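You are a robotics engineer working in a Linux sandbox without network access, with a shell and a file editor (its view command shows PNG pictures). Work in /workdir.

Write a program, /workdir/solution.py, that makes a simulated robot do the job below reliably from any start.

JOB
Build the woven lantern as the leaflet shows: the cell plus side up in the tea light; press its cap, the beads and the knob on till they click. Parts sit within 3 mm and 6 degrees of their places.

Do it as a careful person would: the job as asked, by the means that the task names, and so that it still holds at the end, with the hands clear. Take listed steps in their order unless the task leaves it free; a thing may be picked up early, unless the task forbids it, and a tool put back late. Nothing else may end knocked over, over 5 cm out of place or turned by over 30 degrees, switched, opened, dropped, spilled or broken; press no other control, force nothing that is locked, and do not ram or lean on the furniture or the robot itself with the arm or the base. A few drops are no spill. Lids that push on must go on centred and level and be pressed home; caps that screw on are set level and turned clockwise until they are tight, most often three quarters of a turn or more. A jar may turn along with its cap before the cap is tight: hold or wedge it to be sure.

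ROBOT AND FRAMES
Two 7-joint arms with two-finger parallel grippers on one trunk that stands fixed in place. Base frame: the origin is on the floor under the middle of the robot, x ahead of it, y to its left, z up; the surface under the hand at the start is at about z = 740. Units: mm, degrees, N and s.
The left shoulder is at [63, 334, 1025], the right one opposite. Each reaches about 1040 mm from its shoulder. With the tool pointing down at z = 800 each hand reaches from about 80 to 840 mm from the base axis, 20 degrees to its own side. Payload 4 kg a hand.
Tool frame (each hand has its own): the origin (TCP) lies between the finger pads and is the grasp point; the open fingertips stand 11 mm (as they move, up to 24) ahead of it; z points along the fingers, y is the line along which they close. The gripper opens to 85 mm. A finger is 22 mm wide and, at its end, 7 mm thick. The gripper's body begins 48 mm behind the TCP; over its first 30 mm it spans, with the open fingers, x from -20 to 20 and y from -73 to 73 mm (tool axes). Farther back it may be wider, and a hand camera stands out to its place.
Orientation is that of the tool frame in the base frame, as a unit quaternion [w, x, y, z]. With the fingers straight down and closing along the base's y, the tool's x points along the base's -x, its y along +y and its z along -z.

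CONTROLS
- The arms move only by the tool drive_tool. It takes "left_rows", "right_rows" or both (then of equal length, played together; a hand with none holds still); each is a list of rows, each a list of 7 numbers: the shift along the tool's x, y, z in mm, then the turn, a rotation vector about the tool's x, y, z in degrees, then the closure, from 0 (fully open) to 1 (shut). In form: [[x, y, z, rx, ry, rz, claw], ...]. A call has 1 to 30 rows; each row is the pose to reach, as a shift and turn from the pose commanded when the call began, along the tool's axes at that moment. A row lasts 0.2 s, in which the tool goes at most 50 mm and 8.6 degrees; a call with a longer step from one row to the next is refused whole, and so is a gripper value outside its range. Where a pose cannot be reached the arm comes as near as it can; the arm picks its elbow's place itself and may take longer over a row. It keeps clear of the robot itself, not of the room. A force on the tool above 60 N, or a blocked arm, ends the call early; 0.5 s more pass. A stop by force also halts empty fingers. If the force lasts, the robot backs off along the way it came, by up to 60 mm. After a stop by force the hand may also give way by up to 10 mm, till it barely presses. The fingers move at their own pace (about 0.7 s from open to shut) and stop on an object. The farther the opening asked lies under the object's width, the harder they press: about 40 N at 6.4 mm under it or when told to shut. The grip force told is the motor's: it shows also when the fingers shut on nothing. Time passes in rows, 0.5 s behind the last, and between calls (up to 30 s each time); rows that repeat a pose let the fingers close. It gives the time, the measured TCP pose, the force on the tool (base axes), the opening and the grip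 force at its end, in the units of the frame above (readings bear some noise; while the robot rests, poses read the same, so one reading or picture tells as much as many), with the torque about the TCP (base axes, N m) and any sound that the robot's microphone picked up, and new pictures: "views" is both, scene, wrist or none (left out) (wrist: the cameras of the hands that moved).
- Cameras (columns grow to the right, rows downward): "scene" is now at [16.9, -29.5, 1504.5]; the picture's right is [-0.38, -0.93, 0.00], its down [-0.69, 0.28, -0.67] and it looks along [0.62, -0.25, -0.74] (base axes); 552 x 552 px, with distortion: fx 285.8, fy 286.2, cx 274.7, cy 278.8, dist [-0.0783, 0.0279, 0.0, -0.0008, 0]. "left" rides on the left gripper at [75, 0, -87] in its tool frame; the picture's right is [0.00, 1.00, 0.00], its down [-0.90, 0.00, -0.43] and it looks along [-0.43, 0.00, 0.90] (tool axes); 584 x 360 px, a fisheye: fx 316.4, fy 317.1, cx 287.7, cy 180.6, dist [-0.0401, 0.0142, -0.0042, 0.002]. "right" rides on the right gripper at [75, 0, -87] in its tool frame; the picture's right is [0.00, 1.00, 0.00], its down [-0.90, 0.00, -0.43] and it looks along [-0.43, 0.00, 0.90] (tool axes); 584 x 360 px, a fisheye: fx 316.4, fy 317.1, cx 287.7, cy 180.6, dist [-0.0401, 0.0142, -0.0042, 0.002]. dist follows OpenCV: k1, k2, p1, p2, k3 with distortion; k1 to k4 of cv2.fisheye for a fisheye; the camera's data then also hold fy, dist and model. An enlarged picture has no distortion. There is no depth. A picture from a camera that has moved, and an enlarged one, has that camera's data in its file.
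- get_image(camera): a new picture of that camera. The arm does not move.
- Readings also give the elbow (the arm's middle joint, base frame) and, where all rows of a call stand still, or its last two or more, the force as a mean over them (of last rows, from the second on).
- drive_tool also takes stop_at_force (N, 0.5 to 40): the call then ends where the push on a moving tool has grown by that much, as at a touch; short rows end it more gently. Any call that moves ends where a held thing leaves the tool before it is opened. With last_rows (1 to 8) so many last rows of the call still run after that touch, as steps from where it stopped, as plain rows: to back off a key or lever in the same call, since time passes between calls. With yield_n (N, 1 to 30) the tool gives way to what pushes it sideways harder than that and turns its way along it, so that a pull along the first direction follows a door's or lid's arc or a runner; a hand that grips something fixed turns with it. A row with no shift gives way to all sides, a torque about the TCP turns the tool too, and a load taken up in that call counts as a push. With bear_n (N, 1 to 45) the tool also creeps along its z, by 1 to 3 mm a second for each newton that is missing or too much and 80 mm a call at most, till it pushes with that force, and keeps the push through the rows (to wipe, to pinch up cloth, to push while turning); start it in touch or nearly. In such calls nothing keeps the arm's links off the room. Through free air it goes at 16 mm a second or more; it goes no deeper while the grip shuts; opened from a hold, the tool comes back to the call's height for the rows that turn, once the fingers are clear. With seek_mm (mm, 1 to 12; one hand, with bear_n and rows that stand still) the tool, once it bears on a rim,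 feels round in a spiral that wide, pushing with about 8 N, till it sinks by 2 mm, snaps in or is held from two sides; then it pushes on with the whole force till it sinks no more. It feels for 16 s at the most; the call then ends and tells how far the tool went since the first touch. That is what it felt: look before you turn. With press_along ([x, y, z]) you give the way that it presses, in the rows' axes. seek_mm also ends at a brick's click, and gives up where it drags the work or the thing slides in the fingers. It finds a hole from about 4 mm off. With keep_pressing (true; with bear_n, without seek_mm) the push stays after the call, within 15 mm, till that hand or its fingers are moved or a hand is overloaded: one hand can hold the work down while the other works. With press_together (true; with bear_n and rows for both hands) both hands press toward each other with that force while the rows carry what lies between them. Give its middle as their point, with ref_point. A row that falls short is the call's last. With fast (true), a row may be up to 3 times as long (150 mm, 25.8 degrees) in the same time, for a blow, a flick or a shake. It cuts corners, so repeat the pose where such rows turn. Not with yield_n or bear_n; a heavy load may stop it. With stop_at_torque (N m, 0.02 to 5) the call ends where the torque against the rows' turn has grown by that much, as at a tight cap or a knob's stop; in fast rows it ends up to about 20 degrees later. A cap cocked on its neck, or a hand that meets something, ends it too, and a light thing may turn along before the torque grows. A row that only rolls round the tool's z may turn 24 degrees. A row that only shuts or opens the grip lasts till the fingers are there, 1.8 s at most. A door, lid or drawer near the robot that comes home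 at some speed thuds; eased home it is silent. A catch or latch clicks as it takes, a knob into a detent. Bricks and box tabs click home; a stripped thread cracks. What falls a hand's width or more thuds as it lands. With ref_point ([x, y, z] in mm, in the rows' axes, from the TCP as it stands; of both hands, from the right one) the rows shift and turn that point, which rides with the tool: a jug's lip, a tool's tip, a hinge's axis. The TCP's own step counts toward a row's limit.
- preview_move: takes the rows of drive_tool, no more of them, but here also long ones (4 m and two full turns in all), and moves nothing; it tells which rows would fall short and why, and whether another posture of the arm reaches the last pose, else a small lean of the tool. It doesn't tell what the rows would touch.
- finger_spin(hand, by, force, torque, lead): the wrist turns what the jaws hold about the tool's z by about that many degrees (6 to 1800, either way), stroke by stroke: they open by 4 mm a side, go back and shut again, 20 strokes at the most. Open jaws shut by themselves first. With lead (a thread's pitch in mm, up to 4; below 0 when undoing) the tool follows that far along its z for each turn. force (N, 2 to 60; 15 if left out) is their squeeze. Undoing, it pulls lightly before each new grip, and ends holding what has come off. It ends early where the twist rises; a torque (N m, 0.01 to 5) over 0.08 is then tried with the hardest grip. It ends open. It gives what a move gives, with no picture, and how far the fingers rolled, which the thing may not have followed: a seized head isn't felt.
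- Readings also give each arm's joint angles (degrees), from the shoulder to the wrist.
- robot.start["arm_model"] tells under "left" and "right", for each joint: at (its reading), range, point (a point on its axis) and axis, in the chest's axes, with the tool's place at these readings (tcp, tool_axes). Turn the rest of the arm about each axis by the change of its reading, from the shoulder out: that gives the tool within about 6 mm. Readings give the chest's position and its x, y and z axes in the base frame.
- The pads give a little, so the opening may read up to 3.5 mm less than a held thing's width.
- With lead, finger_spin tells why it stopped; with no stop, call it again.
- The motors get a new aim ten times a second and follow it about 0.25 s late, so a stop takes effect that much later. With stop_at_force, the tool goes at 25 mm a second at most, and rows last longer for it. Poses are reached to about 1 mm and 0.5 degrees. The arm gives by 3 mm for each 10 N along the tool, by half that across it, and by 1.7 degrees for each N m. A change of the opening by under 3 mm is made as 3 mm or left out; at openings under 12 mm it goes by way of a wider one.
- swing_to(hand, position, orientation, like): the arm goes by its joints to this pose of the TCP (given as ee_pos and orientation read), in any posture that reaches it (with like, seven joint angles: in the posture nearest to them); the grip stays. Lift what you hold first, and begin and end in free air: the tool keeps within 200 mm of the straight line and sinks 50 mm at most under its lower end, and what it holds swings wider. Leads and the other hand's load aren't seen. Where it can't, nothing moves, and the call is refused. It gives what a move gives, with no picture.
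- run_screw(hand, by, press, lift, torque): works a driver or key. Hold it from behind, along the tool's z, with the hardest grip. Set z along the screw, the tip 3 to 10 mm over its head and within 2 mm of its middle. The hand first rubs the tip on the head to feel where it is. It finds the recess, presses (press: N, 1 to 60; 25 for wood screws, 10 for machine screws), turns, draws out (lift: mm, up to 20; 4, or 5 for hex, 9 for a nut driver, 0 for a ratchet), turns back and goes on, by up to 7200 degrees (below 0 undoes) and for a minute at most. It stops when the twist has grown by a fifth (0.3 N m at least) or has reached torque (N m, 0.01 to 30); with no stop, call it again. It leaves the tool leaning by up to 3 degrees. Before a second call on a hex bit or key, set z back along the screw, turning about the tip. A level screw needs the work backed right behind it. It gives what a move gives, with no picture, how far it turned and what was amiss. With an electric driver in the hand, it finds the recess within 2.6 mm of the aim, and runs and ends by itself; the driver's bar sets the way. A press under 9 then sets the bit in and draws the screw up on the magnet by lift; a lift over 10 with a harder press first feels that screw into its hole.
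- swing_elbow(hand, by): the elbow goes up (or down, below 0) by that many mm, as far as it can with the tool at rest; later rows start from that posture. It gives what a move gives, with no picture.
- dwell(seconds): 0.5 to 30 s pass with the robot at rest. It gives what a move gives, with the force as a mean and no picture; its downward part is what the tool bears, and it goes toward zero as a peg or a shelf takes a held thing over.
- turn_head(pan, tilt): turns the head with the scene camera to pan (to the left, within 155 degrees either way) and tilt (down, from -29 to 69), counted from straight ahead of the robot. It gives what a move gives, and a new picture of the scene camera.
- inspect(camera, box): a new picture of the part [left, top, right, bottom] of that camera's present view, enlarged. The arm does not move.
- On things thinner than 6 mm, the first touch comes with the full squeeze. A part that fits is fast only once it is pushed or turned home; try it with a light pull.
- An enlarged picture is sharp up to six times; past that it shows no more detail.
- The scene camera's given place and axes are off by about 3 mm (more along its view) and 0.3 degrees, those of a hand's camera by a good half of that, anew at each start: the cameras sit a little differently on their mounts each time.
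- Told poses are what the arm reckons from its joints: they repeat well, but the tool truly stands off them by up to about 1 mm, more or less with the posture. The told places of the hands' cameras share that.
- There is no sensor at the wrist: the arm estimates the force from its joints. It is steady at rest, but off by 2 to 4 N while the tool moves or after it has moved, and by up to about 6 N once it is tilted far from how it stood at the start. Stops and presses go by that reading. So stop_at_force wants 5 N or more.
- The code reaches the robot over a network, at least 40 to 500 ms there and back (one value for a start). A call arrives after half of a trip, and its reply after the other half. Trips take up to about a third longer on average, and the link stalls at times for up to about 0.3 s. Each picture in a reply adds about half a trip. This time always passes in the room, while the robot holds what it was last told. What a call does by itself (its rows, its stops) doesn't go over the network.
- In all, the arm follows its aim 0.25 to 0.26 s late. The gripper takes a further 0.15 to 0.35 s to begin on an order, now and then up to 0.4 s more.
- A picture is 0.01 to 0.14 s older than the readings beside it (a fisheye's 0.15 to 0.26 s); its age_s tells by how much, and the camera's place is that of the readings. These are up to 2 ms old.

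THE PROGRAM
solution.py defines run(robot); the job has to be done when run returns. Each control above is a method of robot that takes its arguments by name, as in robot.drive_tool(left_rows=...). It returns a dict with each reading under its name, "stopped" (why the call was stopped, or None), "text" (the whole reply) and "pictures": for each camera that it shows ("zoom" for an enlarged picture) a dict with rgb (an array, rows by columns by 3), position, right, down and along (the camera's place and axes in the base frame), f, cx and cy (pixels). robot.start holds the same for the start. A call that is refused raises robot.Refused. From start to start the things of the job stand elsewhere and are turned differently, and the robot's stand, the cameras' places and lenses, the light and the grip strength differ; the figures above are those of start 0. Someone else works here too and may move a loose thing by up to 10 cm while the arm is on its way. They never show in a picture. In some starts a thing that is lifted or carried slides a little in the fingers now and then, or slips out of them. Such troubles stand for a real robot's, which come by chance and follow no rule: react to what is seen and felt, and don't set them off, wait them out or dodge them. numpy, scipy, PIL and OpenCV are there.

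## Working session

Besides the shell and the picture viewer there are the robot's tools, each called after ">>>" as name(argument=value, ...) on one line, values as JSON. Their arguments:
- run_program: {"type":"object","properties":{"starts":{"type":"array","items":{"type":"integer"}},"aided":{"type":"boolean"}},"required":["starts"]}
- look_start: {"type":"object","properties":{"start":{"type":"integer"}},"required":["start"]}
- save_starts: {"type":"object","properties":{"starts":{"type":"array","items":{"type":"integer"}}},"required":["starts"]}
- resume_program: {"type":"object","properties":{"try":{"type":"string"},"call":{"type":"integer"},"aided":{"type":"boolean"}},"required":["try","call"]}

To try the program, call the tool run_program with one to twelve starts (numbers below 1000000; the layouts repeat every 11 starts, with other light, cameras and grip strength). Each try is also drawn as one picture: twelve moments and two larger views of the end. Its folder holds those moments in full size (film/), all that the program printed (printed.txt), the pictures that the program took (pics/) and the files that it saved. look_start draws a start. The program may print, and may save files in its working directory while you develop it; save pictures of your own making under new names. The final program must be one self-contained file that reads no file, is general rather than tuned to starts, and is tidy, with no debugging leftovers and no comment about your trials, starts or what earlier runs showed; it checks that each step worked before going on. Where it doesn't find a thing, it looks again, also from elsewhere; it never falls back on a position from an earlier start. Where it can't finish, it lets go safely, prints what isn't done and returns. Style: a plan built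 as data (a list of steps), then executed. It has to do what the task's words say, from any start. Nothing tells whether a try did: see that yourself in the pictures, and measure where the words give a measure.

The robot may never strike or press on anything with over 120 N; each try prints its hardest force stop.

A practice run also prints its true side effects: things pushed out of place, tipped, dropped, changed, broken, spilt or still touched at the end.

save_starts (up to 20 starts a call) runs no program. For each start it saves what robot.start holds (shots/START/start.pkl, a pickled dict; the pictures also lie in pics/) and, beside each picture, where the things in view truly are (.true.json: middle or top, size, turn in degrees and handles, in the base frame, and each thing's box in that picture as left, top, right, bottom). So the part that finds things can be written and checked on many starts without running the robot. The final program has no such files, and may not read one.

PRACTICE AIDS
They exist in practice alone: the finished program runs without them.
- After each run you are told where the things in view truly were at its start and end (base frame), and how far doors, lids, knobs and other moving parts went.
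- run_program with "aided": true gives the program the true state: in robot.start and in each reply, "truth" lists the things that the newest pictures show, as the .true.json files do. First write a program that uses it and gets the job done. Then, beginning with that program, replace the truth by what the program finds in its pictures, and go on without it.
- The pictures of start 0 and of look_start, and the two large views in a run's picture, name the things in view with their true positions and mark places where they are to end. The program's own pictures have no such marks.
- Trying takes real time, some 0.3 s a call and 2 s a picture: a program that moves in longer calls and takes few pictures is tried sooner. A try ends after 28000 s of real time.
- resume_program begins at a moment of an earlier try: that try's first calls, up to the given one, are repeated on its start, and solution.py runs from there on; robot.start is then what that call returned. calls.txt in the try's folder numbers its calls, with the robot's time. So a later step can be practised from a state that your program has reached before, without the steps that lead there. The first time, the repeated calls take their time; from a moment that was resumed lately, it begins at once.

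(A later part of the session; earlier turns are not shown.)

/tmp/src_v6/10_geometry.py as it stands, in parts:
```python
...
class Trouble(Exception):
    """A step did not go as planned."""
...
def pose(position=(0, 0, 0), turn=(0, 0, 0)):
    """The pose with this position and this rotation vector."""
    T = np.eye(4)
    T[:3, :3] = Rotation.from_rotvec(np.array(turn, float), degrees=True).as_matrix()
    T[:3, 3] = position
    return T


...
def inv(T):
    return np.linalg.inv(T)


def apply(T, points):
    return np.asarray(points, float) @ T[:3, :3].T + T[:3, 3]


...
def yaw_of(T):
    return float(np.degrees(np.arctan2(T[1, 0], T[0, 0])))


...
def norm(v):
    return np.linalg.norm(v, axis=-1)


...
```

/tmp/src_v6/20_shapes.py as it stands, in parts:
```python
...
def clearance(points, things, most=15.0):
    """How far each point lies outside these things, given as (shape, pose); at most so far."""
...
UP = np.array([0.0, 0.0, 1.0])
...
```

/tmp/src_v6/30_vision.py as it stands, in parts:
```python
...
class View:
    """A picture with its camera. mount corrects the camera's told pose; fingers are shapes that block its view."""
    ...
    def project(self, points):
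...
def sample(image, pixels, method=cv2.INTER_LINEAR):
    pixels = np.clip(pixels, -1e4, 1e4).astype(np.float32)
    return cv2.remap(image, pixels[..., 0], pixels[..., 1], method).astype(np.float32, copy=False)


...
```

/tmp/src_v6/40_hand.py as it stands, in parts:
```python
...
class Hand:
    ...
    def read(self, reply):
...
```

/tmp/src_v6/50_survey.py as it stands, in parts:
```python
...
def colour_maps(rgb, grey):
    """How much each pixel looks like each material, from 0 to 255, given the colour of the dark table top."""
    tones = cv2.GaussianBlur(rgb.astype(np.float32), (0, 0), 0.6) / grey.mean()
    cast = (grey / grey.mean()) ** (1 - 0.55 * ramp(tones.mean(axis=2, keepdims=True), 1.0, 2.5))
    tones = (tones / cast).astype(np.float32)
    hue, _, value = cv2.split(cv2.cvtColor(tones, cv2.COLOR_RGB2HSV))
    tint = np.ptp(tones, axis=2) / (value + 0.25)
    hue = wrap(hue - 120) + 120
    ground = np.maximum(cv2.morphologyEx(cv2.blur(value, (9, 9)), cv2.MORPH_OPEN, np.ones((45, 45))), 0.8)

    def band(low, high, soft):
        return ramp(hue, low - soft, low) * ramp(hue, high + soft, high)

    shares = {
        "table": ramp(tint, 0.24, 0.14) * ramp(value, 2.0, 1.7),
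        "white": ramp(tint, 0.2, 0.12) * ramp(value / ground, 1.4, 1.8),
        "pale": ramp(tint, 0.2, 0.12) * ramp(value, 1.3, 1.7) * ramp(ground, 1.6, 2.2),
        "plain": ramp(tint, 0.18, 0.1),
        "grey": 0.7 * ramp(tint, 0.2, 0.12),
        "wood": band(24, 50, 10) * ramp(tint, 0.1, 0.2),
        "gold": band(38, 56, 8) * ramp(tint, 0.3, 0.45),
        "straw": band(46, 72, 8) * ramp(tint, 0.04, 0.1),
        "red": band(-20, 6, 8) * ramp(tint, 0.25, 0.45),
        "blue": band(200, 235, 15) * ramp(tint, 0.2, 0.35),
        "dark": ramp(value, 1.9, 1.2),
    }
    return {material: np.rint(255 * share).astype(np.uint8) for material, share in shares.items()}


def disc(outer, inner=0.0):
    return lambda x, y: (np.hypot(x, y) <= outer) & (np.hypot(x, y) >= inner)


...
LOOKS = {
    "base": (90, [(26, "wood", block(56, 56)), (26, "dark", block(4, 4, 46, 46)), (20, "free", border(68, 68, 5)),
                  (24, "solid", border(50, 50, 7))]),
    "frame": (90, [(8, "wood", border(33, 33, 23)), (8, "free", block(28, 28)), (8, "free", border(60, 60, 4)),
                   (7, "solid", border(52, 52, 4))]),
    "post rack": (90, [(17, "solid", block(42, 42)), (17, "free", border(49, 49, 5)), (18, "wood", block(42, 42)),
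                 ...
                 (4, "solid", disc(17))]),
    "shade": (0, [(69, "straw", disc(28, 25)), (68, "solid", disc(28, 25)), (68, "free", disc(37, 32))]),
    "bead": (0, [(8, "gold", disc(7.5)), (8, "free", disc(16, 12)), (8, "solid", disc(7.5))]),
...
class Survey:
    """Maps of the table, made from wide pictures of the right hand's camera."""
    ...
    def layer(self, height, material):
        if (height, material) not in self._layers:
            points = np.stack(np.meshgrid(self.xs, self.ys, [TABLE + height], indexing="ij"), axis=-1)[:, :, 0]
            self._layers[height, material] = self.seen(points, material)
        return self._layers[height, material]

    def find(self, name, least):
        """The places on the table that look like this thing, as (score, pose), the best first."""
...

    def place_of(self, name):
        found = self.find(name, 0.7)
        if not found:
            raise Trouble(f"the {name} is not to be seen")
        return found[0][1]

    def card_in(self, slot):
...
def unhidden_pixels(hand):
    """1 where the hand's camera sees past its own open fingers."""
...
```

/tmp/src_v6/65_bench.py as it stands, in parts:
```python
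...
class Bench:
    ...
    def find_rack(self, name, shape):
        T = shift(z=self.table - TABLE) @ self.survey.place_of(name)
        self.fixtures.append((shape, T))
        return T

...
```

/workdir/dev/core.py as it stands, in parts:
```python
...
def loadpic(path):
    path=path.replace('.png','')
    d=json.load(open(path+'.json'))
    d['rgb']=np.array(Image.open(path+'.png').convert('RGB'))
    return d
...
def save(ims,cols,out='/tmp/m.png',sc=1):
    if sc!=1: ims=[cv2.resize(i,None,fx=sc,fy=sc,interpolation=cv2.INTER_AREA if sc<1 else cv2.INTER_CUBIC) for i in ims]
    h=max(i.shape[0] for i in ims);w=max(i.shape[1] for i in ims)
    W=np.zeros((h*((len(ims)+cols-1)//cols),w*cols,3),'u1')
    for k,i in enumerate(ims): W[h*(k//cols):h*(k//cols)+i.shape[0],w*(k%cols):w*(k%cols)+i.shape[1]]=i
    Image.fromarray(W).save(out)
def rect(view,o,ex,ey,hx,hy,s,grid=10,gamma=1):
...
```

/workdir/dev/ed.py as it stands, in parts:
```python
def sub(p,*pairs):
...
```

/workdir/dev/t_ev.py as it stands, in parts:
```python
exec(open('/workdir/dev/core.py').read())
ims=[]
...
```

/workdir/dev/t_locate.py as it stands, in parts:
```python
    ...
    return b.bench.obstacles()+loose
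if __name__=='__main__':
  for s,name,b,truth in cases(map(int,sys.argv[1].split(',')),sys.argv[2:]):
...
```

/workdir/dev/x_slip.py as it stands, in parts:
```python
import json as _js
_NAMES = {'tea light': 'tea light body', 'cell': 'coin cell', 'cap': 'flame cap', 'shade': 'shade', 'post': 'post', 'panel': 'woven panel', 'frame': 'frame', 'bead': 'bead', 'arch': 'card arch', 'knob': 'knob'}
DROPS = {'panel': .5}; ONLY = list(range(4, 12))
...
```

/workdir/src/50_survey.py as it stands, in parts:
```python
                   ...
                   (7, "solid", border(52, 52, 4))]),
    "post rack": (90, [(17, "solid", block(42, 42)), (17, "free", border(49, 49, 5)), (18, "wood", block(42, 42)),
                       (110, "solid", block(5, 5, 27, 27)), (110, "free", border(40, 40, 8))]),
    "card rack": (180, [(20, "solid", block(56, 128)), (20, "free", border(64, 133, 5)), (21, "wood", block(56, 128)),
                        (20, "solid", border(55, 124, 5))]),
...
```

```bash
cd /workdir && cat src/30_vision.py; sed -n '/def panel_shape/,/^def frame/p;/def arch_shape/,/^$/p' src/25_parts.py; tail -22 src/25_parts.py
```

```text
# ---------------------------------------------------------------- pictures and fitting

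class View:
    """A picture with its camera. mount corrects the camera's told pose; fingers are shapes that block its view."""

    def __init__(self, picture, mount=np.eye(4), fingers=()):
        self.fingers = list(fingers)
        self.rgb = np.ascontiguousarray(picture["rgb"], np.uint8)
        self.told = pose(picture["position"])
        axes = np.column_stack([picture["right"], picture["down"], picture["along"]])
        self.told[:3, :3] = Rotation.from_matrix(axes).as_matrix()
        self.camera = self.told @ mount
        self.focal = np.array([picture["f"], picture.get("fy") or picture["f"]])
        self.centre = np.array([picture["cx"], picture["cy"]])
        self.model, self.dist = picture.get("model"), picture.get("dist")
        self._slopes = {}

    @property
    def eye(self):
        return self.camera[:3, 3]

    def project(self, points):
        local = (np.asarray(points, float) - self.eye) @ self.camera[:3, :3]
        flat = local[..., :2] / np.maximum(local[..., 2:], 1e-3)
        if self.model:
            r, k = np.maximum(norm(flat)[..., None], 1e-9), self.dist
            if self.model == "fisheye":
                t = np.arctan(r)
                flat = flat * t * (1 + k[0] * t ** 2 + k[1] * t ** 4 + k[2] * t ** 6 + k[3] * t ** 8) / r
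            else:
                flat = flat * (1 + k[0] * r ** 2 + k[1] * r ** 4)
        return flat * self.focal + self.centre

    def contains(self, pixels, border=3):
        size = np.array(self.rgb.shape[1::-1])
        return ((pixels >= border) & (pixels <= size - 1 - border)).all(axis=-1)

    def slopes(self, pixels, blur, method=cv2.INTER_LINEAR):
        """The gradients of the three colours along columns and rows, scaled so that a step gives its height."""
        if blur not in self._slopes:
            tones = cv2.GaussianBlur(self.rgb.astype(np.float32), (0, 0), blur)
            gain = np.sqrt(2 * np.pi * (blur ** 2 + 1)) / 8 * 140 / (40 + tones.mean(axis=2, keepdims=True))
            self._slopes[blur] = [np.rint(16 * gain * cv2.Sobel(tones, cv2.CV_32F, *way)).astype(np.int16)
                                  for way in ((1, 0), (0, 1))]
        return [sample(slope, pixels, method) / 16 for slope in self._slopes[blur]]

    def normals(self, points, tangents):
        along = unit(self.project(points + 0.1 * tangents) - self.project(points))
        return np.column_stack([-along[:, 1], along[:, 0]])

    def edge_score(self, pixels, normals, blur):
        """How much the picture looks like an edge with these normals at these pixels, from 0 to 1."""
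        gx, gy = self.slopes(pixels, blur)
        nx, ny = normals[:, :1].astype(np.float32), normals[:, 1:].astype(np.float32)
        step = (norm(gx * nx + gy * ny) - 1.5 * norm(gy * nx - gx * ny)).clip(0)
        return step / (step + 30)

    def match(self, points, tangents, reach):
        """For each model edge point, the nearest clear edge along its normal: pixels, normals, weights."""
        pixels, normals = self.project(points), self.normals(points, tangents)
        along = np.column_stack([normals[:, 1], -normals[:, 0]])
        offsets = np.arange(-reach - 1, reach + 1.1, 0.5)
        profile = 0
        for aside in (-2, 0, 2):
            where = (pixels + aside * along)[:, None] + offsets[:, None] * normals[:, None]
            gx, gy = self.slopes(where, 1.0, cv2.INTER_CUBIC)
            profile = profile + (gx * normals[:, None, :1] + gy * normals[:, None, 1:]) / 3
        step = norm(profile)
        before, here, after = step[:, :-4], step[:, 2:-2], step[:, 4:]
        peak = (here >= step[:, 1:-3]) & (here > step[:, 3:-1]) & (here > 10)
        merit = peak * here / (here + 40) * np.exp(-0.5 * (offsets[2:-2] / (0.7 * reach)) ** 2)
        index = np.arange(len(points)), merit.argmax(axis=1)
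        a, b, c = before[index], here[index], after[index]
        found = offsets[2:-2][index[1]] + np.clip(0.5 * (c - a) / np.maximum(2 * b - a - c, 1e-6), -0.5, 0.5)
        return pixels + found[:, None] * normals, normals, (merit[index] > 0) * b / (b + 40)


def sample(image, pixels, method=cv2.INTER_LINEAR):
    pixels = np.clip(pixels, -1e4, 1e4).astype(np.float32)
    return cv2.remap(image, pixels[..., 0], pixels[..., 1], method).astype(np.float32, copy=False)


def visible_edges(shape, T, view, others=()):
    """The edge points and directions of a shape at T, in its own frame, that nothing hides in this view."""
    eye = apply(inv(T), view.eye)
    points, tangents = shape.edges(eye)
    world = apply(T, points)
    shown = view.contains(view.project(world)) & ~shape.hides(points, eye, -0.15)
    shown &= norm(np.cross(tangents, unit(eye - points))) > 0.12
    shown &= ~Assembly([*others, *view.fingers]).hides(world, view.eye, 0.3)
    return points[shown], tangents[shown]


def moved(T, change):
    return T @ pose(change[:3], change[3:])


def search_pose(shape, posed, spread, views, others):
    """The change of the guessed pose, within about twice the spread, that puts most edges on edges."""
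    clouds, guess = [], posed(np.zeros(6))
    for view in views:
        points, tangents = visible_edges(shape, guess, view, others)
        thin = slice(None, None, len(points) // 160 + 1)
        points, tangents = points[thin], tangents[thin]
        if len(points):
            pixels = view.project(apply(guess, points))
            rates = np.array([view.project(apply(posed(0.1 * axis), points)) - pixels
                              for axis in np.eye(6)]) / 0.1
            clouds.append((view, pixels, view.normals(apply(guess, points), tangents @ guess[:3, :3].T), rates))
    if not clouds:
        return np.zeros(6)
    gain = np.sqrt(np.mean(np.concatenate([norm(c[3]) ** 2 for c in clouds], axis=1), axis=1)) + 1e-6
    changes = RANDOM.uniform(-2, 2, (4000, 6)) * spread
    changes[:800] *= 0.4
    for blur, keep, copies in ((3.0, 60, 25), (2.0, 30, 30), (1.5, 15, 30), (1.0, 1, 0)):
        score = sum(view.edge_score(pixels + np.tensordot(changes, rates, 1), normals, blur).sum(axis=1)
                    for view, pixels, normals, rates in clouds)
        score *= 1 - 0.01 * ((changes / np.maximum(spread, 1e-6)) ** 2).sum(axis=1)
        best = changes[np.argsort(-score)[:keep]]
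        scatter = RANDOM.normal(size=(keep * copies, 6)) * np.minimum(0.5 * spread, 0.8 * blur / gain)
        changes = np.vstack([best, np.repeat(best, copies, axis=0) + scatter])
    return changes[0]


def misfit(view, points, match):
    """Weighted, softly limited distances in pixels of projected points from their matched edges."""
    pixels, normals, weights = match
    gap = ((view.project(points) - pixels) * normals).sum(axis=1)
    return weights * np.sign(gap) * np.sqrt(np.log1p(gap ** 2))


def agreement(view, points, tangents):
    """Which model edge points have an edge of the picture close by."""
    if not len(points):
        return np.zeros(0, bool)
    pixels, _, weights = view.match(points, tangents, 4)
    slack = np.maximum(1.2, 0.25 * view.focal[0] / norm(points - view.eye))
    return (weights > 0.25) & (norm(pixels - view.project(points)) < slack)


def fit(shape, guess, spread, views, others=(), pivot=None):
    """The pose of a shape near a guess, and the share of its edges that the pictures bear out.

    spread tells how unsure the guess is along and about the axes of the pivot (if none, the shape's own);
    others are the shapes that may hide it."""
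    pivot = guess if pivot is None else pivot
    from_pivot = inv(pivot) @ guess

    def posed(values):
        return moved(pivot, values) @ from_pivot

    spread = np.array(spread, float)
    free = spread > 0
    change = search_pose(shape, posed, spread, views, others)
    for reach in (6, 4, 3):
        T = posed(change)
        edges = [(view, *visible_edges(shape, T, view, others)) for view in views]
        edges = [edge for edge in edges if len(edge[1])]
        if sum(len(points) for _, points, _ in edges) < 12:
            return guess, 0.0
        matches = [view.match(apply(T, points), tangents @ T[:3, :3].T, reach) for view, points, tangents in edges]

        def residuals(values):
            change[free] = values
            U = posed(change)
            return np.concatenate([values / spread[free]] + [
                0.5 * misfit(view, apply(U, points), match) for (view, points, _), match in zip(edges, matches)])

        change[free] = least_squares(residuals, change[free], x_scale=spread[free], max_nfev=15).x
    T = posed(change)
    borne = [agreement(view, apply(T, points), tangents @ T[:3, :3].T) for view, points, tangents in edges]
    return T, float(np.concatenate(borne).mean())


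def panel_shape():
    """Origin: the middle of its lower edge, which runs along x."""
    half = [(39.2, 0), (42.4, 3.2), (42.4, 96.8), (39.2, 100)]
    outline = half + [(-x, z) for x, z in half[::-1]]
    shape = Shape().solid([(x, y, z) for x, z in outline for y in (-1.2, 1.2)])
    for y in (-1.2, 1.2):
        shape.line([(x, y, z) for x, z in outline], 3, closed=True)
    for x, z in outline:
        shape.line([(x, -0.8, z), (x, 0.8, z)], 0.4)
    return shape


def frame_shape():
def arch_shape():
    """Origin: the middle between its feet, which lie along x."""
    shape = Shape()
    bow = np.array([(np.cos(a), 0, np.sin(a)) for a in np.radians(np.arange(0, 181, 5))])
    for y in (-1.5, 1.5):
        for radius in (ARCH_RADIUS - 14, ARCH_RADIUS):
            shape.line(radius * bow[:18] + (0, y, 0), 4).line(radius * bow[19:] + (0, y, 0), 4)
        for x in (-44, 44):
            shape.line([(x - 5, y, 0), (x - 5, y, -5), (x - 3.5, y, -7), (x + 3.5, y, -7), (x + 5, y, -5),
                        (x + 5, y, 0)], 2.5)
    shape.box((-49, -39), (-1.5, 1.5), (-7, 0)).box((39, 49), (-1.5, 1.5), (-7, 0))
    for k in range(0, 36, 3):
        shape.solid([r * c + (0, y, 0) for r in (ARCH_RADIUS - 13.6, ARCH_RADIUS) for y in (-1.5, 1.5)
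                     for c in bow[max(k - 1, 0):k + 4]])
    return shape

    bow = np.array([(np.cos(a), 0, np.sin(a)) for a in np.radians(np.arange(0, 181, 5))])
    for y in (-1.5, 1.5):
        for radius in (ARCH_RADIUS - 14, ARCH_RADIUS):
            shape.line(radius * bow[:18] + (0, y, 0), 4).line(radius * bow[19:] + (0, y, 0), 4)
        for x in (-44, 44):
            shape.line([(x - 5, y, 0), (x - 5, y, -5), (x - 3.5, y, -7), (x + 3.5, y, -7), (x + 5, y, -5),
                        (x + 5, y, 0)], 2.5)
    shape.box((-49, -39), (-1.5, 1.5), (-7, 0)).box((39, 49), (-1.5, 1.5), (-7, 0))
    for k in range(0, 36, 3):
        shape.solid([r * c + (0, y, 0) for r in (ARCH_RADIUS - 13.6, ARCH_RADIUS) for y in (-1.5, 1.5)
                     for c in bow[max(k - 1, 0):k + 4]])
    return shape


def bead_shape(scale):
    """Origin: the middle of its flat side, which has the hole."""
    return Shape().ball(scale * BEAD_PROFILE).circle(3.2, 0, 24)


BASE, JIG = base_shape(), jig_shape()
POST_RACK = Shape().box((-46, 46), (-46, 46), (0, 18))
CARD_RACK = Shape().box((-61, 61), (-131, 131), (0, 21))
```

```bash
cd /workdir && cat > dev/t_survey.py <<'E'
exec(open('/workdir/dev/core.py').read())
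import os,re,pickle
from multiprocessing import Pool
note=lambda *a:None
def runs():
    d={}
    for r in sorted(glob.glob('/workdir/runs/0[3-9][0-9]_start*')):
        if int(r.split('/')[-1][:3])<32: continue
        p=sorted(glob.glob(r+'/pics/*.png'))
        if len(p)>=12 and all(x.endswith('_right.png') for x in p[3:12]): d[int(r.split('start')[1])]=r
    return d
class H: pass
def survey_of(r):
    p=sorted(glob.glob(r+'/pics/*.png'))[3:12]
    h=H(); h.lens=View(loadpic(r+'/pics/000_right.png'))
    s0=View(loadpic('/workdir/start0/pics/000_right.png'))
    h.camera_on_tool=inv(pose((384.4,-524.4,1025.7),(0,180,0)))@s0.told
    return Survey([View(loadpic(x)) for x in p],unhidden_pixels(h),np.array([60,-334,1025.]))
NAMES=['base','post rack','card rack','frame','tea light','cap','cell','shade','bead','knob']
def one(a):
    s,r=a; sv=survey_of(r); out=[]; bad=False
    for n in NAMES:
        f=sv.find(n,0.2); k=4 if n=='bead' else 1
        q=[x[0] for x in f]+[0]*5
        out.append('%2.0f/%2.0f'%(100*q[k-1],100*q[k])); bad|=q[k-1]<LIM or q[k]>q[k-1]-.1
    g=np.median([v.rgb[sv.unhidden>.5].mean(axis=1) for v in sv.views[:6]])
    return bad,'%3d g%3.0f '%(s,g)+'  '.join(out)
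if __name__=='__main__':
    LIM=float(sys.argv[1]); R=sorted(runs().items())
    if sys.argv[2:]: R=[x for x in R if str(x[0]) in sys.argv[2:]]
    print(len(R),'      '+'  '.join(n[:5].ljust(5) for n in NAMES))
    cv2.setNumThreads(1)
    with Pool(4) as P:
        for bad,l in P.imap(one,R):
            if bad: print(l,flush=True)
E
nproc; time python3 dev/t_survey.py 0.82
```

```text
2
40       base   post   card   frame  tea l  cap    cell   shade  bead   knob 
  0 g 93 89/74  96/79  82/71  97/66  93/89  97/60  83/58  89/59  90/60  95/48
  1 g 91 88/74  93/81  83/75  98/66  99/88  94/57  88/60  86/58  89/66  87/71
  2 g 89 90/74  95/77  83/73  98/67  85/84  98/59  85/58  84/62  93/69  92/49
  5 g 87 90/74  95/79  81/73  95/66  92/83  98/58  87/59  89/64  93/74  95/49
  7 g 98 86/73  94/77  82/79  96/67  99/87  97/60  83/57  78/61  93/59  94/47
 14 g 93 85/73  95/76  82/68  95/65  96/84  97/62  75/58  69/67  92/63  99/47
 15 g 99 86/74  92/77  83/68  97/67  95/89  91/61  77/60  69/65  94/64  96/46
 16 g 83 89/73  95/78  84/73  98/65  99/83  97/60  83/62  80/61  91/75  95/50
 17 g 94 90/74  97/77  85/73  98/64  92/84  95/58  85/55  85/57  92/62  97/51
 26 g 99 88/75  93/77  82/68  97/67  91/88  87/60  82/62  72/66  93/64  95/47
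 28 g 99 89/73  95/77  83/72  92/66  92/85  96/59  87/56  78/64  93/61  97/49
 29 g 90 87/74  94/77  82/80  96/68  99/84  98/60  79/56  75/66  94/62  94/47
 30 g 91 89/75  91/78  83/71  90/68  96/88  94/57  89/61  85/68  90/63  95/50
 31 g 88 90/73  96/76  84/71  92/66  99/84  99/57  89/57  80/70  91/63  97/50
 32 g 88 90/74  96/78  83/75  95/66  91/83  98/59  83/57  74/69  93/65  96/48
 33 g 89 90/74  96/78  84/71  98/67  89/87  96/59  85/57  85/61  91/63  95/49
 34 g 86 87/75  91/83  82/74  94/69  99/88  95/57  89/60  92/62  91/68  89/60
 35 g 81 91/74  96/78  84/73  98/66  85/81  97/60  86/57  83/62  93/69  93/50
 37 g 91 90/74  94/77  84/67  97/67  92/86  91/59  86/60  79/64  93/60  96/51
 38 g 86 88/74  94/79  82/73  96/68  97/83  96/59  85/63  93/71  93/79  96/48
 39 g100 87/73  96/76  83/73  97/65  94/85  93/60  80/58  74/66  90/64  96/48
 45 g 80 87/75  93/81  84/76  98/66  99/84  96/58  90/61  87/60  93/65  88/53
 48 g 93 91/74  93/78  83/68  95/67  92/86  89/58  87/59  80/67  92/62  95/49
 49 g 93 88/74  95/79  83/74  96/66  97/84  98/60  85/59  81/58  89/74  94/47
 50 g 95 87/74  95/78  82/74  96/68  93/85  97/60  82/59  87/62  90/60  95/51
 51 g 95 90/73  95/77  85/78  96/65  99/85  98/58  86/58  74/64  95/62  96/49
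 52 g 96 88/75  91/82  83/72  96/66  93/88  95/56  89/61  91/61  88/62  96/51
 53 g 87 87/73  96/76  84/71  95/67  99/85  98/60  81/59  68/64  93/61  98/48
 54 g 95 91/73  96/76  84/74  98/67  92/84  99/58  86/56  73/70  94/61  97/51
 55 g 92 91/74  96/76  84/71  98/65  94/86  96/59  84/57  82/67  92/62  95/49
 56 g 90 89/75  93/80  84/76  97/65  99/87  96/57  88/61  86/60  88/66  88/61
 57 g 83 88/73  96/77  84/73  99/65  85/85  94/59  82/58  75/58  95/70  97/47
 58 g 97 86/73  95/77  82/69  94/66  97/82  99/60  81/58  80/61  90/62  97/48
 59 g 91 88/74  92/78  83/69  95/68  90/84  92/61  83/63  80/65  91/63  95/48
 60 g 83 89/74  95/79  82/73  98/67  98/84  98/59  88/56  74/59  94/78  96/48
 61 g 87 91/74  95/78  83/74  96/66  92/85  97/59  86/59  87/63  92/65  96/50
 62 g151 57/54  75/62  43/41  61/54  68/68  74/72  78/58  62/62  76/64  87/55
real	2m48.294s
user	5m23.781s
sys	0m10.097s
```

>>> save_starts(starts=[62,100,101,102,103,104,105,106,107,108,109,110,111,112,113,114,115,116,117,118])

```text
shots/62: start.pkl, pics/000_scene.true.json, pics/000_right.true.json, pics/000_left.true.json
shots/100: start.pkl, pics/000_scene.true.json, pics/000_right.true.json, pics/000_left.true.json
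shots/101: start.pkl, pics/000_scene.true.json, pics/000_right.true.json, pics/000_left.true.json
shots/102: start.pkl, pics/000_scene.true.json, pics/000_right.true.json, pics/000_left.true.json
shots/103: start.pkl, pics/000_scene.true.json, pics/000_right.true.json, pics/000_left.true.json
shots/104: start.pkl, pics/000_scene.true.json, pics/000_right.true.json, pics/000_left.true.json
shots/105: start.pkl, pics/000_scene.true.json, pics/000_right.true.json, pics/000_left.true.json
shots/106: start.pkl, pics/000_scene.true.json, pics/000_right.true.json, pics/000_left.true.json
shots/107: start.pkl, pics/000_scene.true.json, pics/000_right.true.json, pics/000_left.true.json
shots/108: start.pkl, pics/000_scene.true.json, pics/000_right.true.json, pics/000_left.true.json
shots/109: start.pkl, pics/000_scene.true.json, pics/000_right.true.json, pics/000_left.true.json
shots/110: start.pkl, pics/000_scene.true.json, pics/000_right.true.json, pics/000_left.true.json
shots/111: start.pkl, pics/000_scene.true.json, pics/000_right.true.json, pics/000_left.true.json
shots/112: start.pkl, pics/000_scene.true.json, pics/000_right.true.json, pics/000_left.true.json
shots/113: start.pkl, pics/000_scene.true.json, pics/000_right.true.json, pics/000_left.true.json
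shots/114: start.pkl, pics/000_scene.true.json, pics/000_right.true.json, pics/000_left.true.json
shots/115: start.pkl, pics/000_scene.true.json, pics/000_right.true.json, pics/000_left.true.json
shots/116: start.pkl, pics/000_scene.true.json, pics/000_right.true.json, pics/000_left.true.json
shots/117: start.pkl, pics/000_scene.true.json, pics/000_right.true.json, pics/000_left.true.json
shots/118: start.pkl, pics/000_scene.true.json, pics/000_right.true.json, pics/000_left.true.json
```

>>> save_starts(starts=[119,120,121,122,123,124,125,126,127,128,129,130,131,132,133,134,135,136,137,138])

```text
shots/119: start.pkl, pics/000_scene.true.json, pics/000_right.true.json, pics/000_left.true.json
shots/120: start.pkl, pics/000_scene.true.json, pics/000_right.true.json, pics/000_left.true.json
shots/121: start.pkl, pics/000_scene.true.json, pics/000_right.true.json, pics/000_left.true.json
shots/122: start.pkl, pics/000_scene.true.json, pics/000_right.true.json, pics/000_left.true.json
shots/123: start.pkl, pics/000_scene.true.json, pics/000_right.true.json, pics/000_left.true.json
shots/124: start.pkl, pics/000_scene.true.json, pics/000_right.true.json, pics/000_left.true.json
shots/125: start.pkl, pics/000_scene.true.json, pics/000_right.true.json, pics/000_left.true.json
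shots/126: start.pkl, pics/000_scene.true.json, pics/000_right.true.json, pics/000_left.true.json
shots/127: start.pkl, pics/000_scene.true.json, pics/000_right.true.json, pics/000_left.true.json
shots/128: start.pkl, pics/000_scene.true.json, pics/000_right.true.json, pics/000_left.true.json
shots/129: start.pkl, pics/000_scene.true.json, pics/000_right.true.json, pics/000_left.true.json
shots/130: start.pkl, pics/000_scene.true.json, pics/000_right.true.json, pics/000_left.true.json
shots/131: start.pkl, pics/000_scene.true.json, pics/000_right.true.json, pics/000_left.true.json
shots/132: start.pkl, pics/000_scene.true.json, pics/000_right.true.json, pics/000_left.true.json
shots/133: start.pkl, pics/000_scene.true.json, pics/000_right.true.json, pics/000_left.true.json
shots/134: start.pkl, pics/000_scene.true.json, pics/000_right.true.json, pics/000_left.true.json
shots/135: start.pkl, pics/000_scene.true.json, pics/000_right.true.json, pics/000_left.true.json
shots/136: start.pkl, pics/000_scene.true.json, pics/000_right.true.json, pics/000_left.true.json
shots/137: start.pkl, pics/000_scene.true.json, pics/000_right.true.json, pics/000_left.true.json
shots/138: start.pkl, pics/000_scene.true.json, pics/000_right.true.json, pics/000_left.true.json
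```

>>> save_starts(starts=[139,140,141,142,143,144,145,146,147,148,149,150,151,152,153,154,155,156,157,158])

```text
shots/139: start.pkl, pics/000_scene.true.json, pics/000_right.true.json, pics/000_left.true.json
shots/140: start.pkl, pics/000_scene.true.json, pics/000_right.true.json, pics/000_left.true.json
shots/141: start.pkl, pics/000_scene.true.json, pics/000_right.true.json, pics/000_left.true.json
shots/142: start.pkl, pics/000_scene.true.json, pics/000_right.true.json, pics/000_left.true.json
shots/143: start.pkl, pics/000_scene.true.json, pics/000_right.true.json, pics/000_left.true.json
shots/144: start.pkl, pics/000_scene.true.json, pics/000_right.true.json, pics/000_left.true.json
shots/145: start.pkl, pics/000_scene.true.json, pics/000_right.true.json, pics/000_left.true.json
shots/146: start.pkl, pics/000_scene.true.json, pics/000_right.true.json, pics/000_left.true.json
shots/147: start.pkl, pics/000_scene.true.json, pics/000_right.true.json, pics/000_left.true.json
shots/148: start.pkl, pics/000_scene.true.json, pics/000_right.true.json, pics/000_left.true.json
shots/149: start.pkl, pics/000_scene.true.json, pics/000_right.true.json, pics/000_left.true.json
shots/150: start.pkl, pics/000_scene.true.json, pics/000_right.true.json, pics/000_left.true.json
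shots/151: start.pkl, pics/000_scene.true.json, pics/000_right.true.json, pics/000_left.true.json
shots/152: start.pkl, pics/000_scene.true.json, pics/000_right.true.json, pics/000_left.true.json
shots/153: start.pkl, pics/000_scene.true.json, pics/000_right.true.json, pics/000_left.true.json
shots/154: start.pkl, pics/000_scene.true.json, pics/000_right.true.json, pics/000_left.true.json
shots/155: start.pkl, pics/000_scene.true.json, pics/000_right.true.json, pics/000_left.true.json
shots/156: start.pkl, pics/000_scene.true.json, pics/000_right.true.json, pics/000_left.true.json
shots/157: start.pkl, pics/000_scene.true.json, pics/000_right.true.json, pics/000_left.true.json
shots/158: start.pkl, pics/000_scene.true.json, pics/000_right.true.json, pics/000_left.true.json
```

>>> save_starts(starts=[159,160,161,162,163,164,165,166,167,168,169,170,171,172,173,174,175,176,177,178])

```text
shots/159: start.pkl, pics/000_scene.true.json, pics/000_right.true.json, pics/000_left.true.json
shots/160: start.pkl, pics/000_scene.true.json, pics/000_right.true.json, pics/000_left.true.json
shots/161: start.pkl, pics/000_scene.true.json, pics/000_right.true.json, pics/000_left.true.json
shots/162: start.pkl, pics/000_scene.true.json, pics/000_right.true.json, pics/000_left.true.json
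shots/163: start.pkl, pics/000_scene.true.json, pics/000_right.true.json, pics/000_left.true.json
shots/164: start.pkl, pics/000_scene.true.json, pics/000_right.true.json, pics/000_left.true.json
shots/165: start.pkl, pics/000_scene.true.json, pics/000_right.true.json, pics/000_left.true.json
shots/166: start.pkl, pics/000_scene.true.json, pics/000_right.true.json, pics/000_left.true.json
shots/167: start.pkl, pics/000_scene.true.json, pics/000_right.true.json, pics/000_left.true.json
shots/168: start.pkl, pics/000_scene.true.json, pics/000_right.true.json, pics/000_left.true.json
shots/169: start.pkl, pics/000_scene.true.json, pics/000_right.true.json, pics/000_left.true.json
shots/170: start.pkl, pics/000_scene.true.json, pics/000_right.true.json, pics/000_left.true.json
shots/171: start.pkl, pics/000_scene.true.json, pics/000_right.true.json, pics/000_left.true.json
shots/172: start.pkl, pics/000_scene.true.json, pics/000_right.true.json, pics/000_left.true.json
shots/173: start.pkl, pics/000_scene.true.json, pics/000_right.true.json, pics/000_left.true.json
shots/174: start.pkl, pics/000_scene.true.json, pics/000_right.true.json, pics/000_left.true.json
shots/175: start.pkl, pics/000_scene.true.json, pics/000_right.true.json, pics/000_left.true.json
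shots/176: start.pkl, pics/000_scene.true.json, pics/000_right.true.json, pics/000_left.true.json
shots/177: start.pkl, pics/000_scene.true.json, pics/000_right.true.json, pics/000_left.true.json
shots/178: start.pkl, pics/000_scene.true.json, pics/000_right.true.json, pics/000_left.true.json
```

>>> save_starts(starts=[179,180,181,182,183,184,185,186,187,188,189,190,191,192,193,194,195,196,197,198])

```text
shots/179: start.pkl, pics/000_scene.true.json, pics/000_right.true.json, pics/000_left.true.json
shots/180: start.pkl, pics/000_scene.true.json, pics/000_right.true.json, pics/000_left.true.json
shots/181: start.pkl, pics/000_scene.true.json, pics/000_right.true.json, pics/000_left.true.json
shots/182: start.pkl, pics/000_scene.true.json, pics/000_right.true.json, pics/000_left.true.json
shots/183: start.pkl, pics/000_scene.true.json, pics/000_right.true.json, pics/000_left.true.json
shots/184: start.pkl, pics/000_scene.true.json, pics/000_right.true.json, pics/000_left.true.json
shots/185: start.pkl, pics/000_scene.true.json, pics/000_right.true.json, pics/000_left.true.json
shots/186: start.pkl, pics/000_scene.true.json, pics/000_right.true.json, pics/000_left.true.json
shots/187: start.pkl, pics/000_scene.true.json, pics/000_right.true.json, pics/000_left.true.json
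shots/188: start.pkl, pics/000_scene.true.json, pics/000_right.true.json, pics/000_left.true.json
shots/189: start.pkl, pics/000_scene.true.json, pics/000_right.true.json, pics/000_left.true.json
shots/190: start.pkl, pics/000_scene.true.json, pics/000_right.true.json, pics/000_left.true.json
shots/191: start.pkl, pics/000_scene.true.json, pics/000_right.true.json, pics/000_left.true.json
shots/192: start.pkl, pics/000_scene.true.json, pics/000_right.true.json, pics/000_left.true.json
shots/193: start.pkl, pics/000_scene.true.json, pics/000_right.true.json, pics/000_left.true.json
shots/194: start.pkl, pics/000_scene.true.json, pics/000_right.true.json, pics/000_left.true.json
shots/195: start.pkl, pics/000_scene.true.json, pics/000_right.true.json, pics/000_left.true.json
shots/196: start.pkl, pics/000_scene.true.json, pics/000_right.true.json, pics/000_left.true.json
shots/197: start.pkl, pics/000_scene.true.json, pics/000_right.true.json, pics/000_left.true.json
shots/198: start.pkl, pics/000_scene.true.json, pics/000_right.true.json, pics/000_left.true.json
```

```bash
cd /workdir && cat > dev/t_light.py <<'E'
import glob,numpy as np,cv2,sys
from PIL import Image
R={}
for d in glob.glob('shots/*')+glob.glob('runs/03[2-9]_*'):
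    s=int(d.split('start')[-1].split('/')[-1])
    try: a=np.array(Image.open(d+'/pics/000_right.png').convert('RGB')).astype('f4'); b=np.array(Image.open(d+'/pics/000_left.png').convert('RGB')).astype('f4')
    except Exception: continue
    t=a[10:190,120:400].reshape(-1,3); g=np.median(t,axis=0); m=a[10:190,120:400].mean(2)
    noise=np.median(np.abs(m-cv2.blur(m,(3,3))))
    gy=np.abs(np.diff(a.mean(2),axis=1)); g3=np.abs(a.mean(2)[:,4:]-a.mean(2)[:,:-4])
    R[s]=(g.mean(),g[0]/g[2],np.percentile(m,97)/g.mean(),noise,np.percentile(gy,99.7)/np.percentile(g3,99.3),np.median(b))
names=['grey','r/b','glare','noise','sharp','leftgrey']
print(len(R))
for k,n in enumerate(names):
    o=sorted(R,key=lambda s:R[s][k]); f=lambda s:'%d:%.3g'%(s,R[s][k])
    print(n,*map(f,o[:6]),'| med %.3g |'%R[o[len(o)//2]][k],*map(f,o[-10:]))
E
python3 dev/t_light.py
```

```text
144
grey 32:58.3 169:58.7 167:61 16:62.3 105:63 109:63.3 | med 79.7 | 133:95 3:96.3 115:98 122:98.3 107:99 108:100 177:101 144:108 58:110 62:142
r/b 157:0.903 8:1 147:1 17:1 134:1.01 173:1.03 | med 1.13 | 56:1.23 121:1.24 36:1.24 141:1.25 171:1.25 164:1.26 34:1.27 131:1.29 169:1.29 106:1.32
glare 125:1.21 164:1.22 17:1.22 120:1.22 122:1.23 113:1.24 | med 2.18 | 28:2.86 168:2.86 131:2.87 149:2.89 135:2.93 156:2.93 153:2.97 102:2.98 60:3.04 39:3.06
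noise 170:0.333 178:0.37 139:0.37 154:0.37 185:0.37 15:0.37 | med 0.667 | 182:1.22 149:1.22 117:1.22 116:1.22 143:1.22 115:1.26 132:1.3 9:1.3 26:1.3 59:1.3
sharp 38:0.387 29:0.392 147:0.398 7:0.404 141:0.405 178:0.406 | med 0.521 | 112:0.677 151:0.68 54:0.686 51:0.686 163:0.687 156:0.694 105:0.696 101:0.7 159:0.703 17:0.71
leftgrey 156:85 114:86 194:90 148:92 172:95 60:95 | med 115 | 102:132 119:132 55:132 145:134 33:134 38:134 48:134 133:135 160:140 196:140
```

```bash
cd /workdir
cat > /tmp/t1.py <<'E'
exec(open('/workdir/dev/t_survey.py').read().split("if __name__")[0])
R=runs(); ims=[]
def shares(sv,name,T):
    x,y=np.meshgrid(sv.xs,sv.ys,indexing='ij'); p=apply(inv(T),np.stack([x,y,0*x],-1).reshape(-1,3)).reshape(*x.shape,3)
    return [round(float(sv.layer(h,m)[o(p[...,0],p[...,1])].mean()),2) for h,m,o in LOOKS[name][1]]
for s in (53,14,54,29):
    sv=survey_of(R[s])
    for n in ('shade','card rack','tea light'):
        for q,T in sv.find(n,.2)[:2]: print(s,n,round(q,2),T[:2,3],round(yaw_of(T)),shares(sv,n,T))
    T=sv.find('shade',.2)[0][1]
    for v in sorted(sv.views,key=lambda v:norm((v.eye-T[:3,3])[:2]))[:6]: ims.append(rect(v,T[:3,3]+69*UP,(0,-1,0),(1,0,0),45,45,2,grid=0))
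save(ims,6)
E
python3 /tmp/t1.py
```

```text
53 shade 0.68 [ 766. -322.] 0 [0.75, 0.45, 0.96]
53 shade 0.64 [ 648. -408.] 0 [0.54, 0.71, 0.7]
53 card rack 0.84 [ 642. -626.] 90 [0.77, 1.0, 0.72, 0.89]
53 card rack 0.71 [ 690. -418.] 90 [0.64, 0.94, 0.76, 0.56]
53 tea light 0.99 [ 444. -524.] 0 [0.99, 1.0, 1.0, 0.99]
53 tea light 0.85 [858.  46.] 0 [0.98, 0.77, 1.0, 0.91]
14 shade 0.69 [ 638. -208.] 0 [0.82, 0.44, 0.96]
14 shade 0.67 [ 598. -410.] 0 [0.64, 0.69, 0.71]
14 card rack 0.82 [ 642. -630.] 90 [0.74, 1.0, 0.72, 0.88]
14 card rack 0.68 [ 684. -442.] 72 [0.62, 0.85, 0.77, 0.52]
14 tea light 0.96 [ 572. -312.] 0 [0.99, 1.0, 1.0, 0.89]
14 tea light 0.84 [856.  40.] 0 [0.91, 0.64, 1.0, 0.89]
54 shade 0.73 [ 764. -320.] 0 [0.75, 0.6, 0.93]
54 shade 0.7 [ 648. -410.] 0 [0.68, 0.79, 0.67]
54 card rack 0.84 [ 640. -626.] 90 [0.79, 1.0, 0.72, 0.93]
54 card rack 0.74 [ 692. -424.] 84 [0.67, 0.81, 0.78, 0.74]
54 tea light 0.92 [ 400. -246.] 0 [0.99, 1.0, 1.0, 0.74]
54 tea light 0.84 [854.  46.] 0 [0.94, 0.81, 1.0, 0.85]
29 shade 0.75 [ 752. -266.] 0 [0.85, 0.69, 0.76]
29 shade 0.66 [ 744. -246.] 0 [0.68, 0.54, 0.79]
29 card rack 0.82 [ 642. -628.] 90 [0.72, 0.99, 0.72, 0.91]
29 card rack 0.8 [ 692. -422.] 87 [0.71, 0.94, 0.84, 0.73]
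29 tea light 0.99 [ 456. -592.] 0 [1.0, 1.0, 1.0, 1.0]
29 tea light 0.84 [860.  44.] 0 [0.92, 0.73, 1.0, 0.89]
```

View /tmp/m.png

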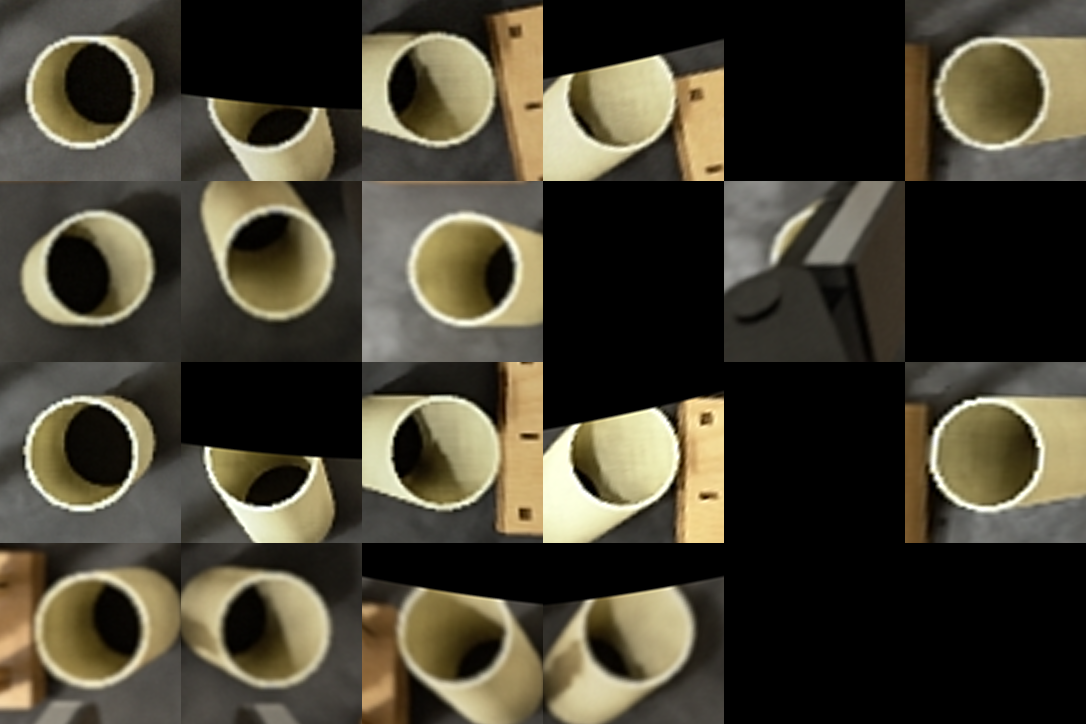

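```bash
cd /workdir && cp -r src /tmp/src_v7 && cat dev/ed.py && python3 - <<'E'
exec(open('dev/ed.py').read())
sub('src/50_survey.py',
'''    tones = cv2.GaussianBlur(rgb.astype(np.float32), (0, 0), 0.6) / grey.mean()
''','''    exposure = max(1.0, np.log(0.32) / np.log(grey.mean() / 256))
    rgb, grey = ((values / np.float32(256)) ** np.float32(exposure) for values in (rgb, grey))
    tones = cv2.GaussianBlur(rgb, (0, 0), 0.6) / grey.mean()
''',
'''(68, "solid", disc(28, 25)), (68, "free", disc(37, 32))]),''','''(40, "solid", disc(28, 24)), (68, "free", disc(38, 33))]),''',
'''    def place_of(self, name):
        found = self.find(name, 0.7)
        if not found:
            raise Trouble(f"the {name} is not to be seen")
        return found[0][1]
''','''    def place_of(self, name, beside=()):
        """The likeliest pose of this thing that is clear of these others."""
        for _, T in self.find(name, 0.66):
            if not beside or clearance(T[None, :3, 3], beside)[0] > 35:
                return T
        raise Trouble(f"the {name} is not to be seen")
''')
sub('src/65_bench.py','self.survey.place_of(name)','self.survey.place_of(name, self.fixtures)')
E
grep -n "def clearance" -A14 src/20_shapes.py; python3 dev/t_survey.py 1 62 53 14 54 29 58 39 15
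```

```text
def sub(p,*pairs):
    s=open(p).read()
    for a,b in zip(pairs[::2],pairs[1::2]):
        if isinstance(a,tuple):
            i=s.index(a[0]); j=s.index(a[1],i) if a[1] else len(s); s=s[:i]+b+s[j:]
        else:
            assert a in s,a; s=s.replace(a,b)
    open(p,'w').write(s)
117:def clearance(points, things, most=15.0):
118-    """How far each point lies outside these things, given as (shape, pose); at most so far."""
119-    room = np.full(len(points), most)
120-    for shape, T in things:
121-        local = apply(inv(T), points)
122-        near = ((local > shape.corners.min(axis=0) - most) & (local < shape.corners.max(axis=0) + most)).all(axis=1)
123-        if near.any():
124-            room[near] = np.minimum(room[near], shape.distance(local[near]))
125-    return room
126-
127-
128-def ring(count):
129-    angle = np.arange(count) * 2 * np.pi / count
130-    return np.column_stack([np.cos(angle), np.sin(angle), np.zeros(count)])
131-
8       base   post   card   frame  tea l  cap    cell   shade  bead   knob 
 14 g 93 84/73  95/76  83/68  96/64  96/84  97/61  78/58  89/77  92/63  99/47
 15 g 99 86/74  92/78  84/68  97/67  97/90  91/61  80/60  84/73  95/67  97/46
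 29 g 90 86/73  94/77  83/80  96/67  100/84  98/60  82/56  84/61  94/62  94/47
 39 g100 88/73  96/76  84/73  97/64  98/85  93/59  84/58  93/75  91/63  96/48
 53 g 87 87/73  96/76  84/71  95/67  99/85  98/60  82/59  82/75  93/61  98/48
 54 g 95 91/73  96/76  85/75  98/67  94/84  99/57  87/56  83/78  94/61  97/51
 58 g 97 85/73  96/77  84/70  94/64  98/82  98/58  86/58  89/68  92/61  96/49
 62 g151 62/54  82/68  68/55  57/54  100/86  60/56  91/58  79/78  77/69  90/50
```

```bash
cd /workdir && sed -i 's/clearance(T\[None, :3, 3\], beside)\[0\] > 35/clearance(T[None, :3, 3], beside, 40.0)[0] > 35/' src/50_survey.py && cat > /tmp/t1.py <<'E'
exec(open('/workdir/dev/t_survey.py').read().split("if __name__")[0])
R=runs(); ims=[]
def shares(sv,name,T):
    x,y=np.meshgrid(sv.xs,sv.ys,indexing='ij'); p=apply(inv(T),np.stack([x,y,0*x],-1).reshape(-1,3)).reshape(*x.shape,3)
    return [round(float(sv.layer(h,m)[o(p[...,0],p[...,1])].mean()),2) for h,m,o in LOOKS[name][1]]
sv=survey_of(R[62])
for n in ('base','frame','card rack','cap','bead','shade'):
    for q,T in sv.find(n,.2)[:5 if n=='bead' else 2 if n in('cap','shade') else 1]: print(n,round(q,2),T[:2,3],round(yaw_of(T)),shares(sv,n,T))
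for k,v in enumerate(sv.views):
    print(k,[tuple(int(c) for c in sample(v.rgb,v.project(np.array([[p]])))[0,0]) for p in ((626,-380,764),(761,-395,748),(685,-627,761),(429,-255,762),(656,-259,750))])
v,c=sv.views[4],sv.colours[4]
save([v.rgb]+[np.dstack([c[m]]*3) for m in ('wood','table','straw')],2,sc=.8)
E
python3 /tmp/t1.py
```

```text
base 0.62 [ 760. -194.] 87 [0.46, 0.78, 0.94, 0.45]
frame 0.57 [ 716. -252.] 15 [0.36, 0.9, 0.71, 0.45]
card rack 0.68 [ 642. -632.] 90 [0.91, 1.0, 0.26, 0.95]
cap 0.6 [ 808. -396.] 0 [0.53, 0.59, 0.8]
cap 0.56 [ 534. -238.] 0 [0.25, 0.79, 0.97]
bead 0.82 [ 420. -170.] 0 [0.62, 0.9, 1.0]
bead 0.81 [ 478. -322.] 0 [0.64, 0.87, 1.0]
bead 0.78 [ 658. -264.] 0 [0.56, 0.87, 1.0]
bead 0.77 [ 650. -188.] 0 [0.51, 0.92, 1.0]
bead 0.69 [ 566. -360.] 0 [0.62, 0.56, 1.0]
shade 0.79 [ 622. -420.] 0 [0.93, 1.0, 0.54]
shade 0.78 [ 596. -418.] 0 [0.67, 1.0, 0.71]
0 [(0, 0, 0), (0, 0, 0), (0, 0, 0), (254, 254, 169), (0, 0, 0)]
1 [(255, 236, 148), (251, 231, 171), (151, 116, 73), (255, 252, 177), (255, 255, 171)]
2 [(253, 250, 162), (255, 255, 192), (238, 189, 127), (0, 0, 0), (255, 255, 149)]
3 [(255, 254, 196), (255, 255, 216), (251, 203, 142), (0, 0, 0), (255, 255, 165)]
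4 [(253, 253, 220), (220, 202, 147), (251, 200, 135), (242, 217, 133), (255, 255, 215)]
5 [(0, 0, 0), (0, 0, 0), (0, 0, 0), (251, 250, 180), (0, 0, 0)]
6 [(0, 0, 0), (0, 0, 0), (0, 0, 0), (253, 251, 173), (0, 0, 0)]
7 [(255, 255, 255), (248, 242, 215), (255, 254, 190), (253, 235, 146), (255, 255, 215)]
8 [(255, 255, 255), (255, 255, 250), (161, 223, 253), (46, 44, 39), (255, 255, 208)]
```

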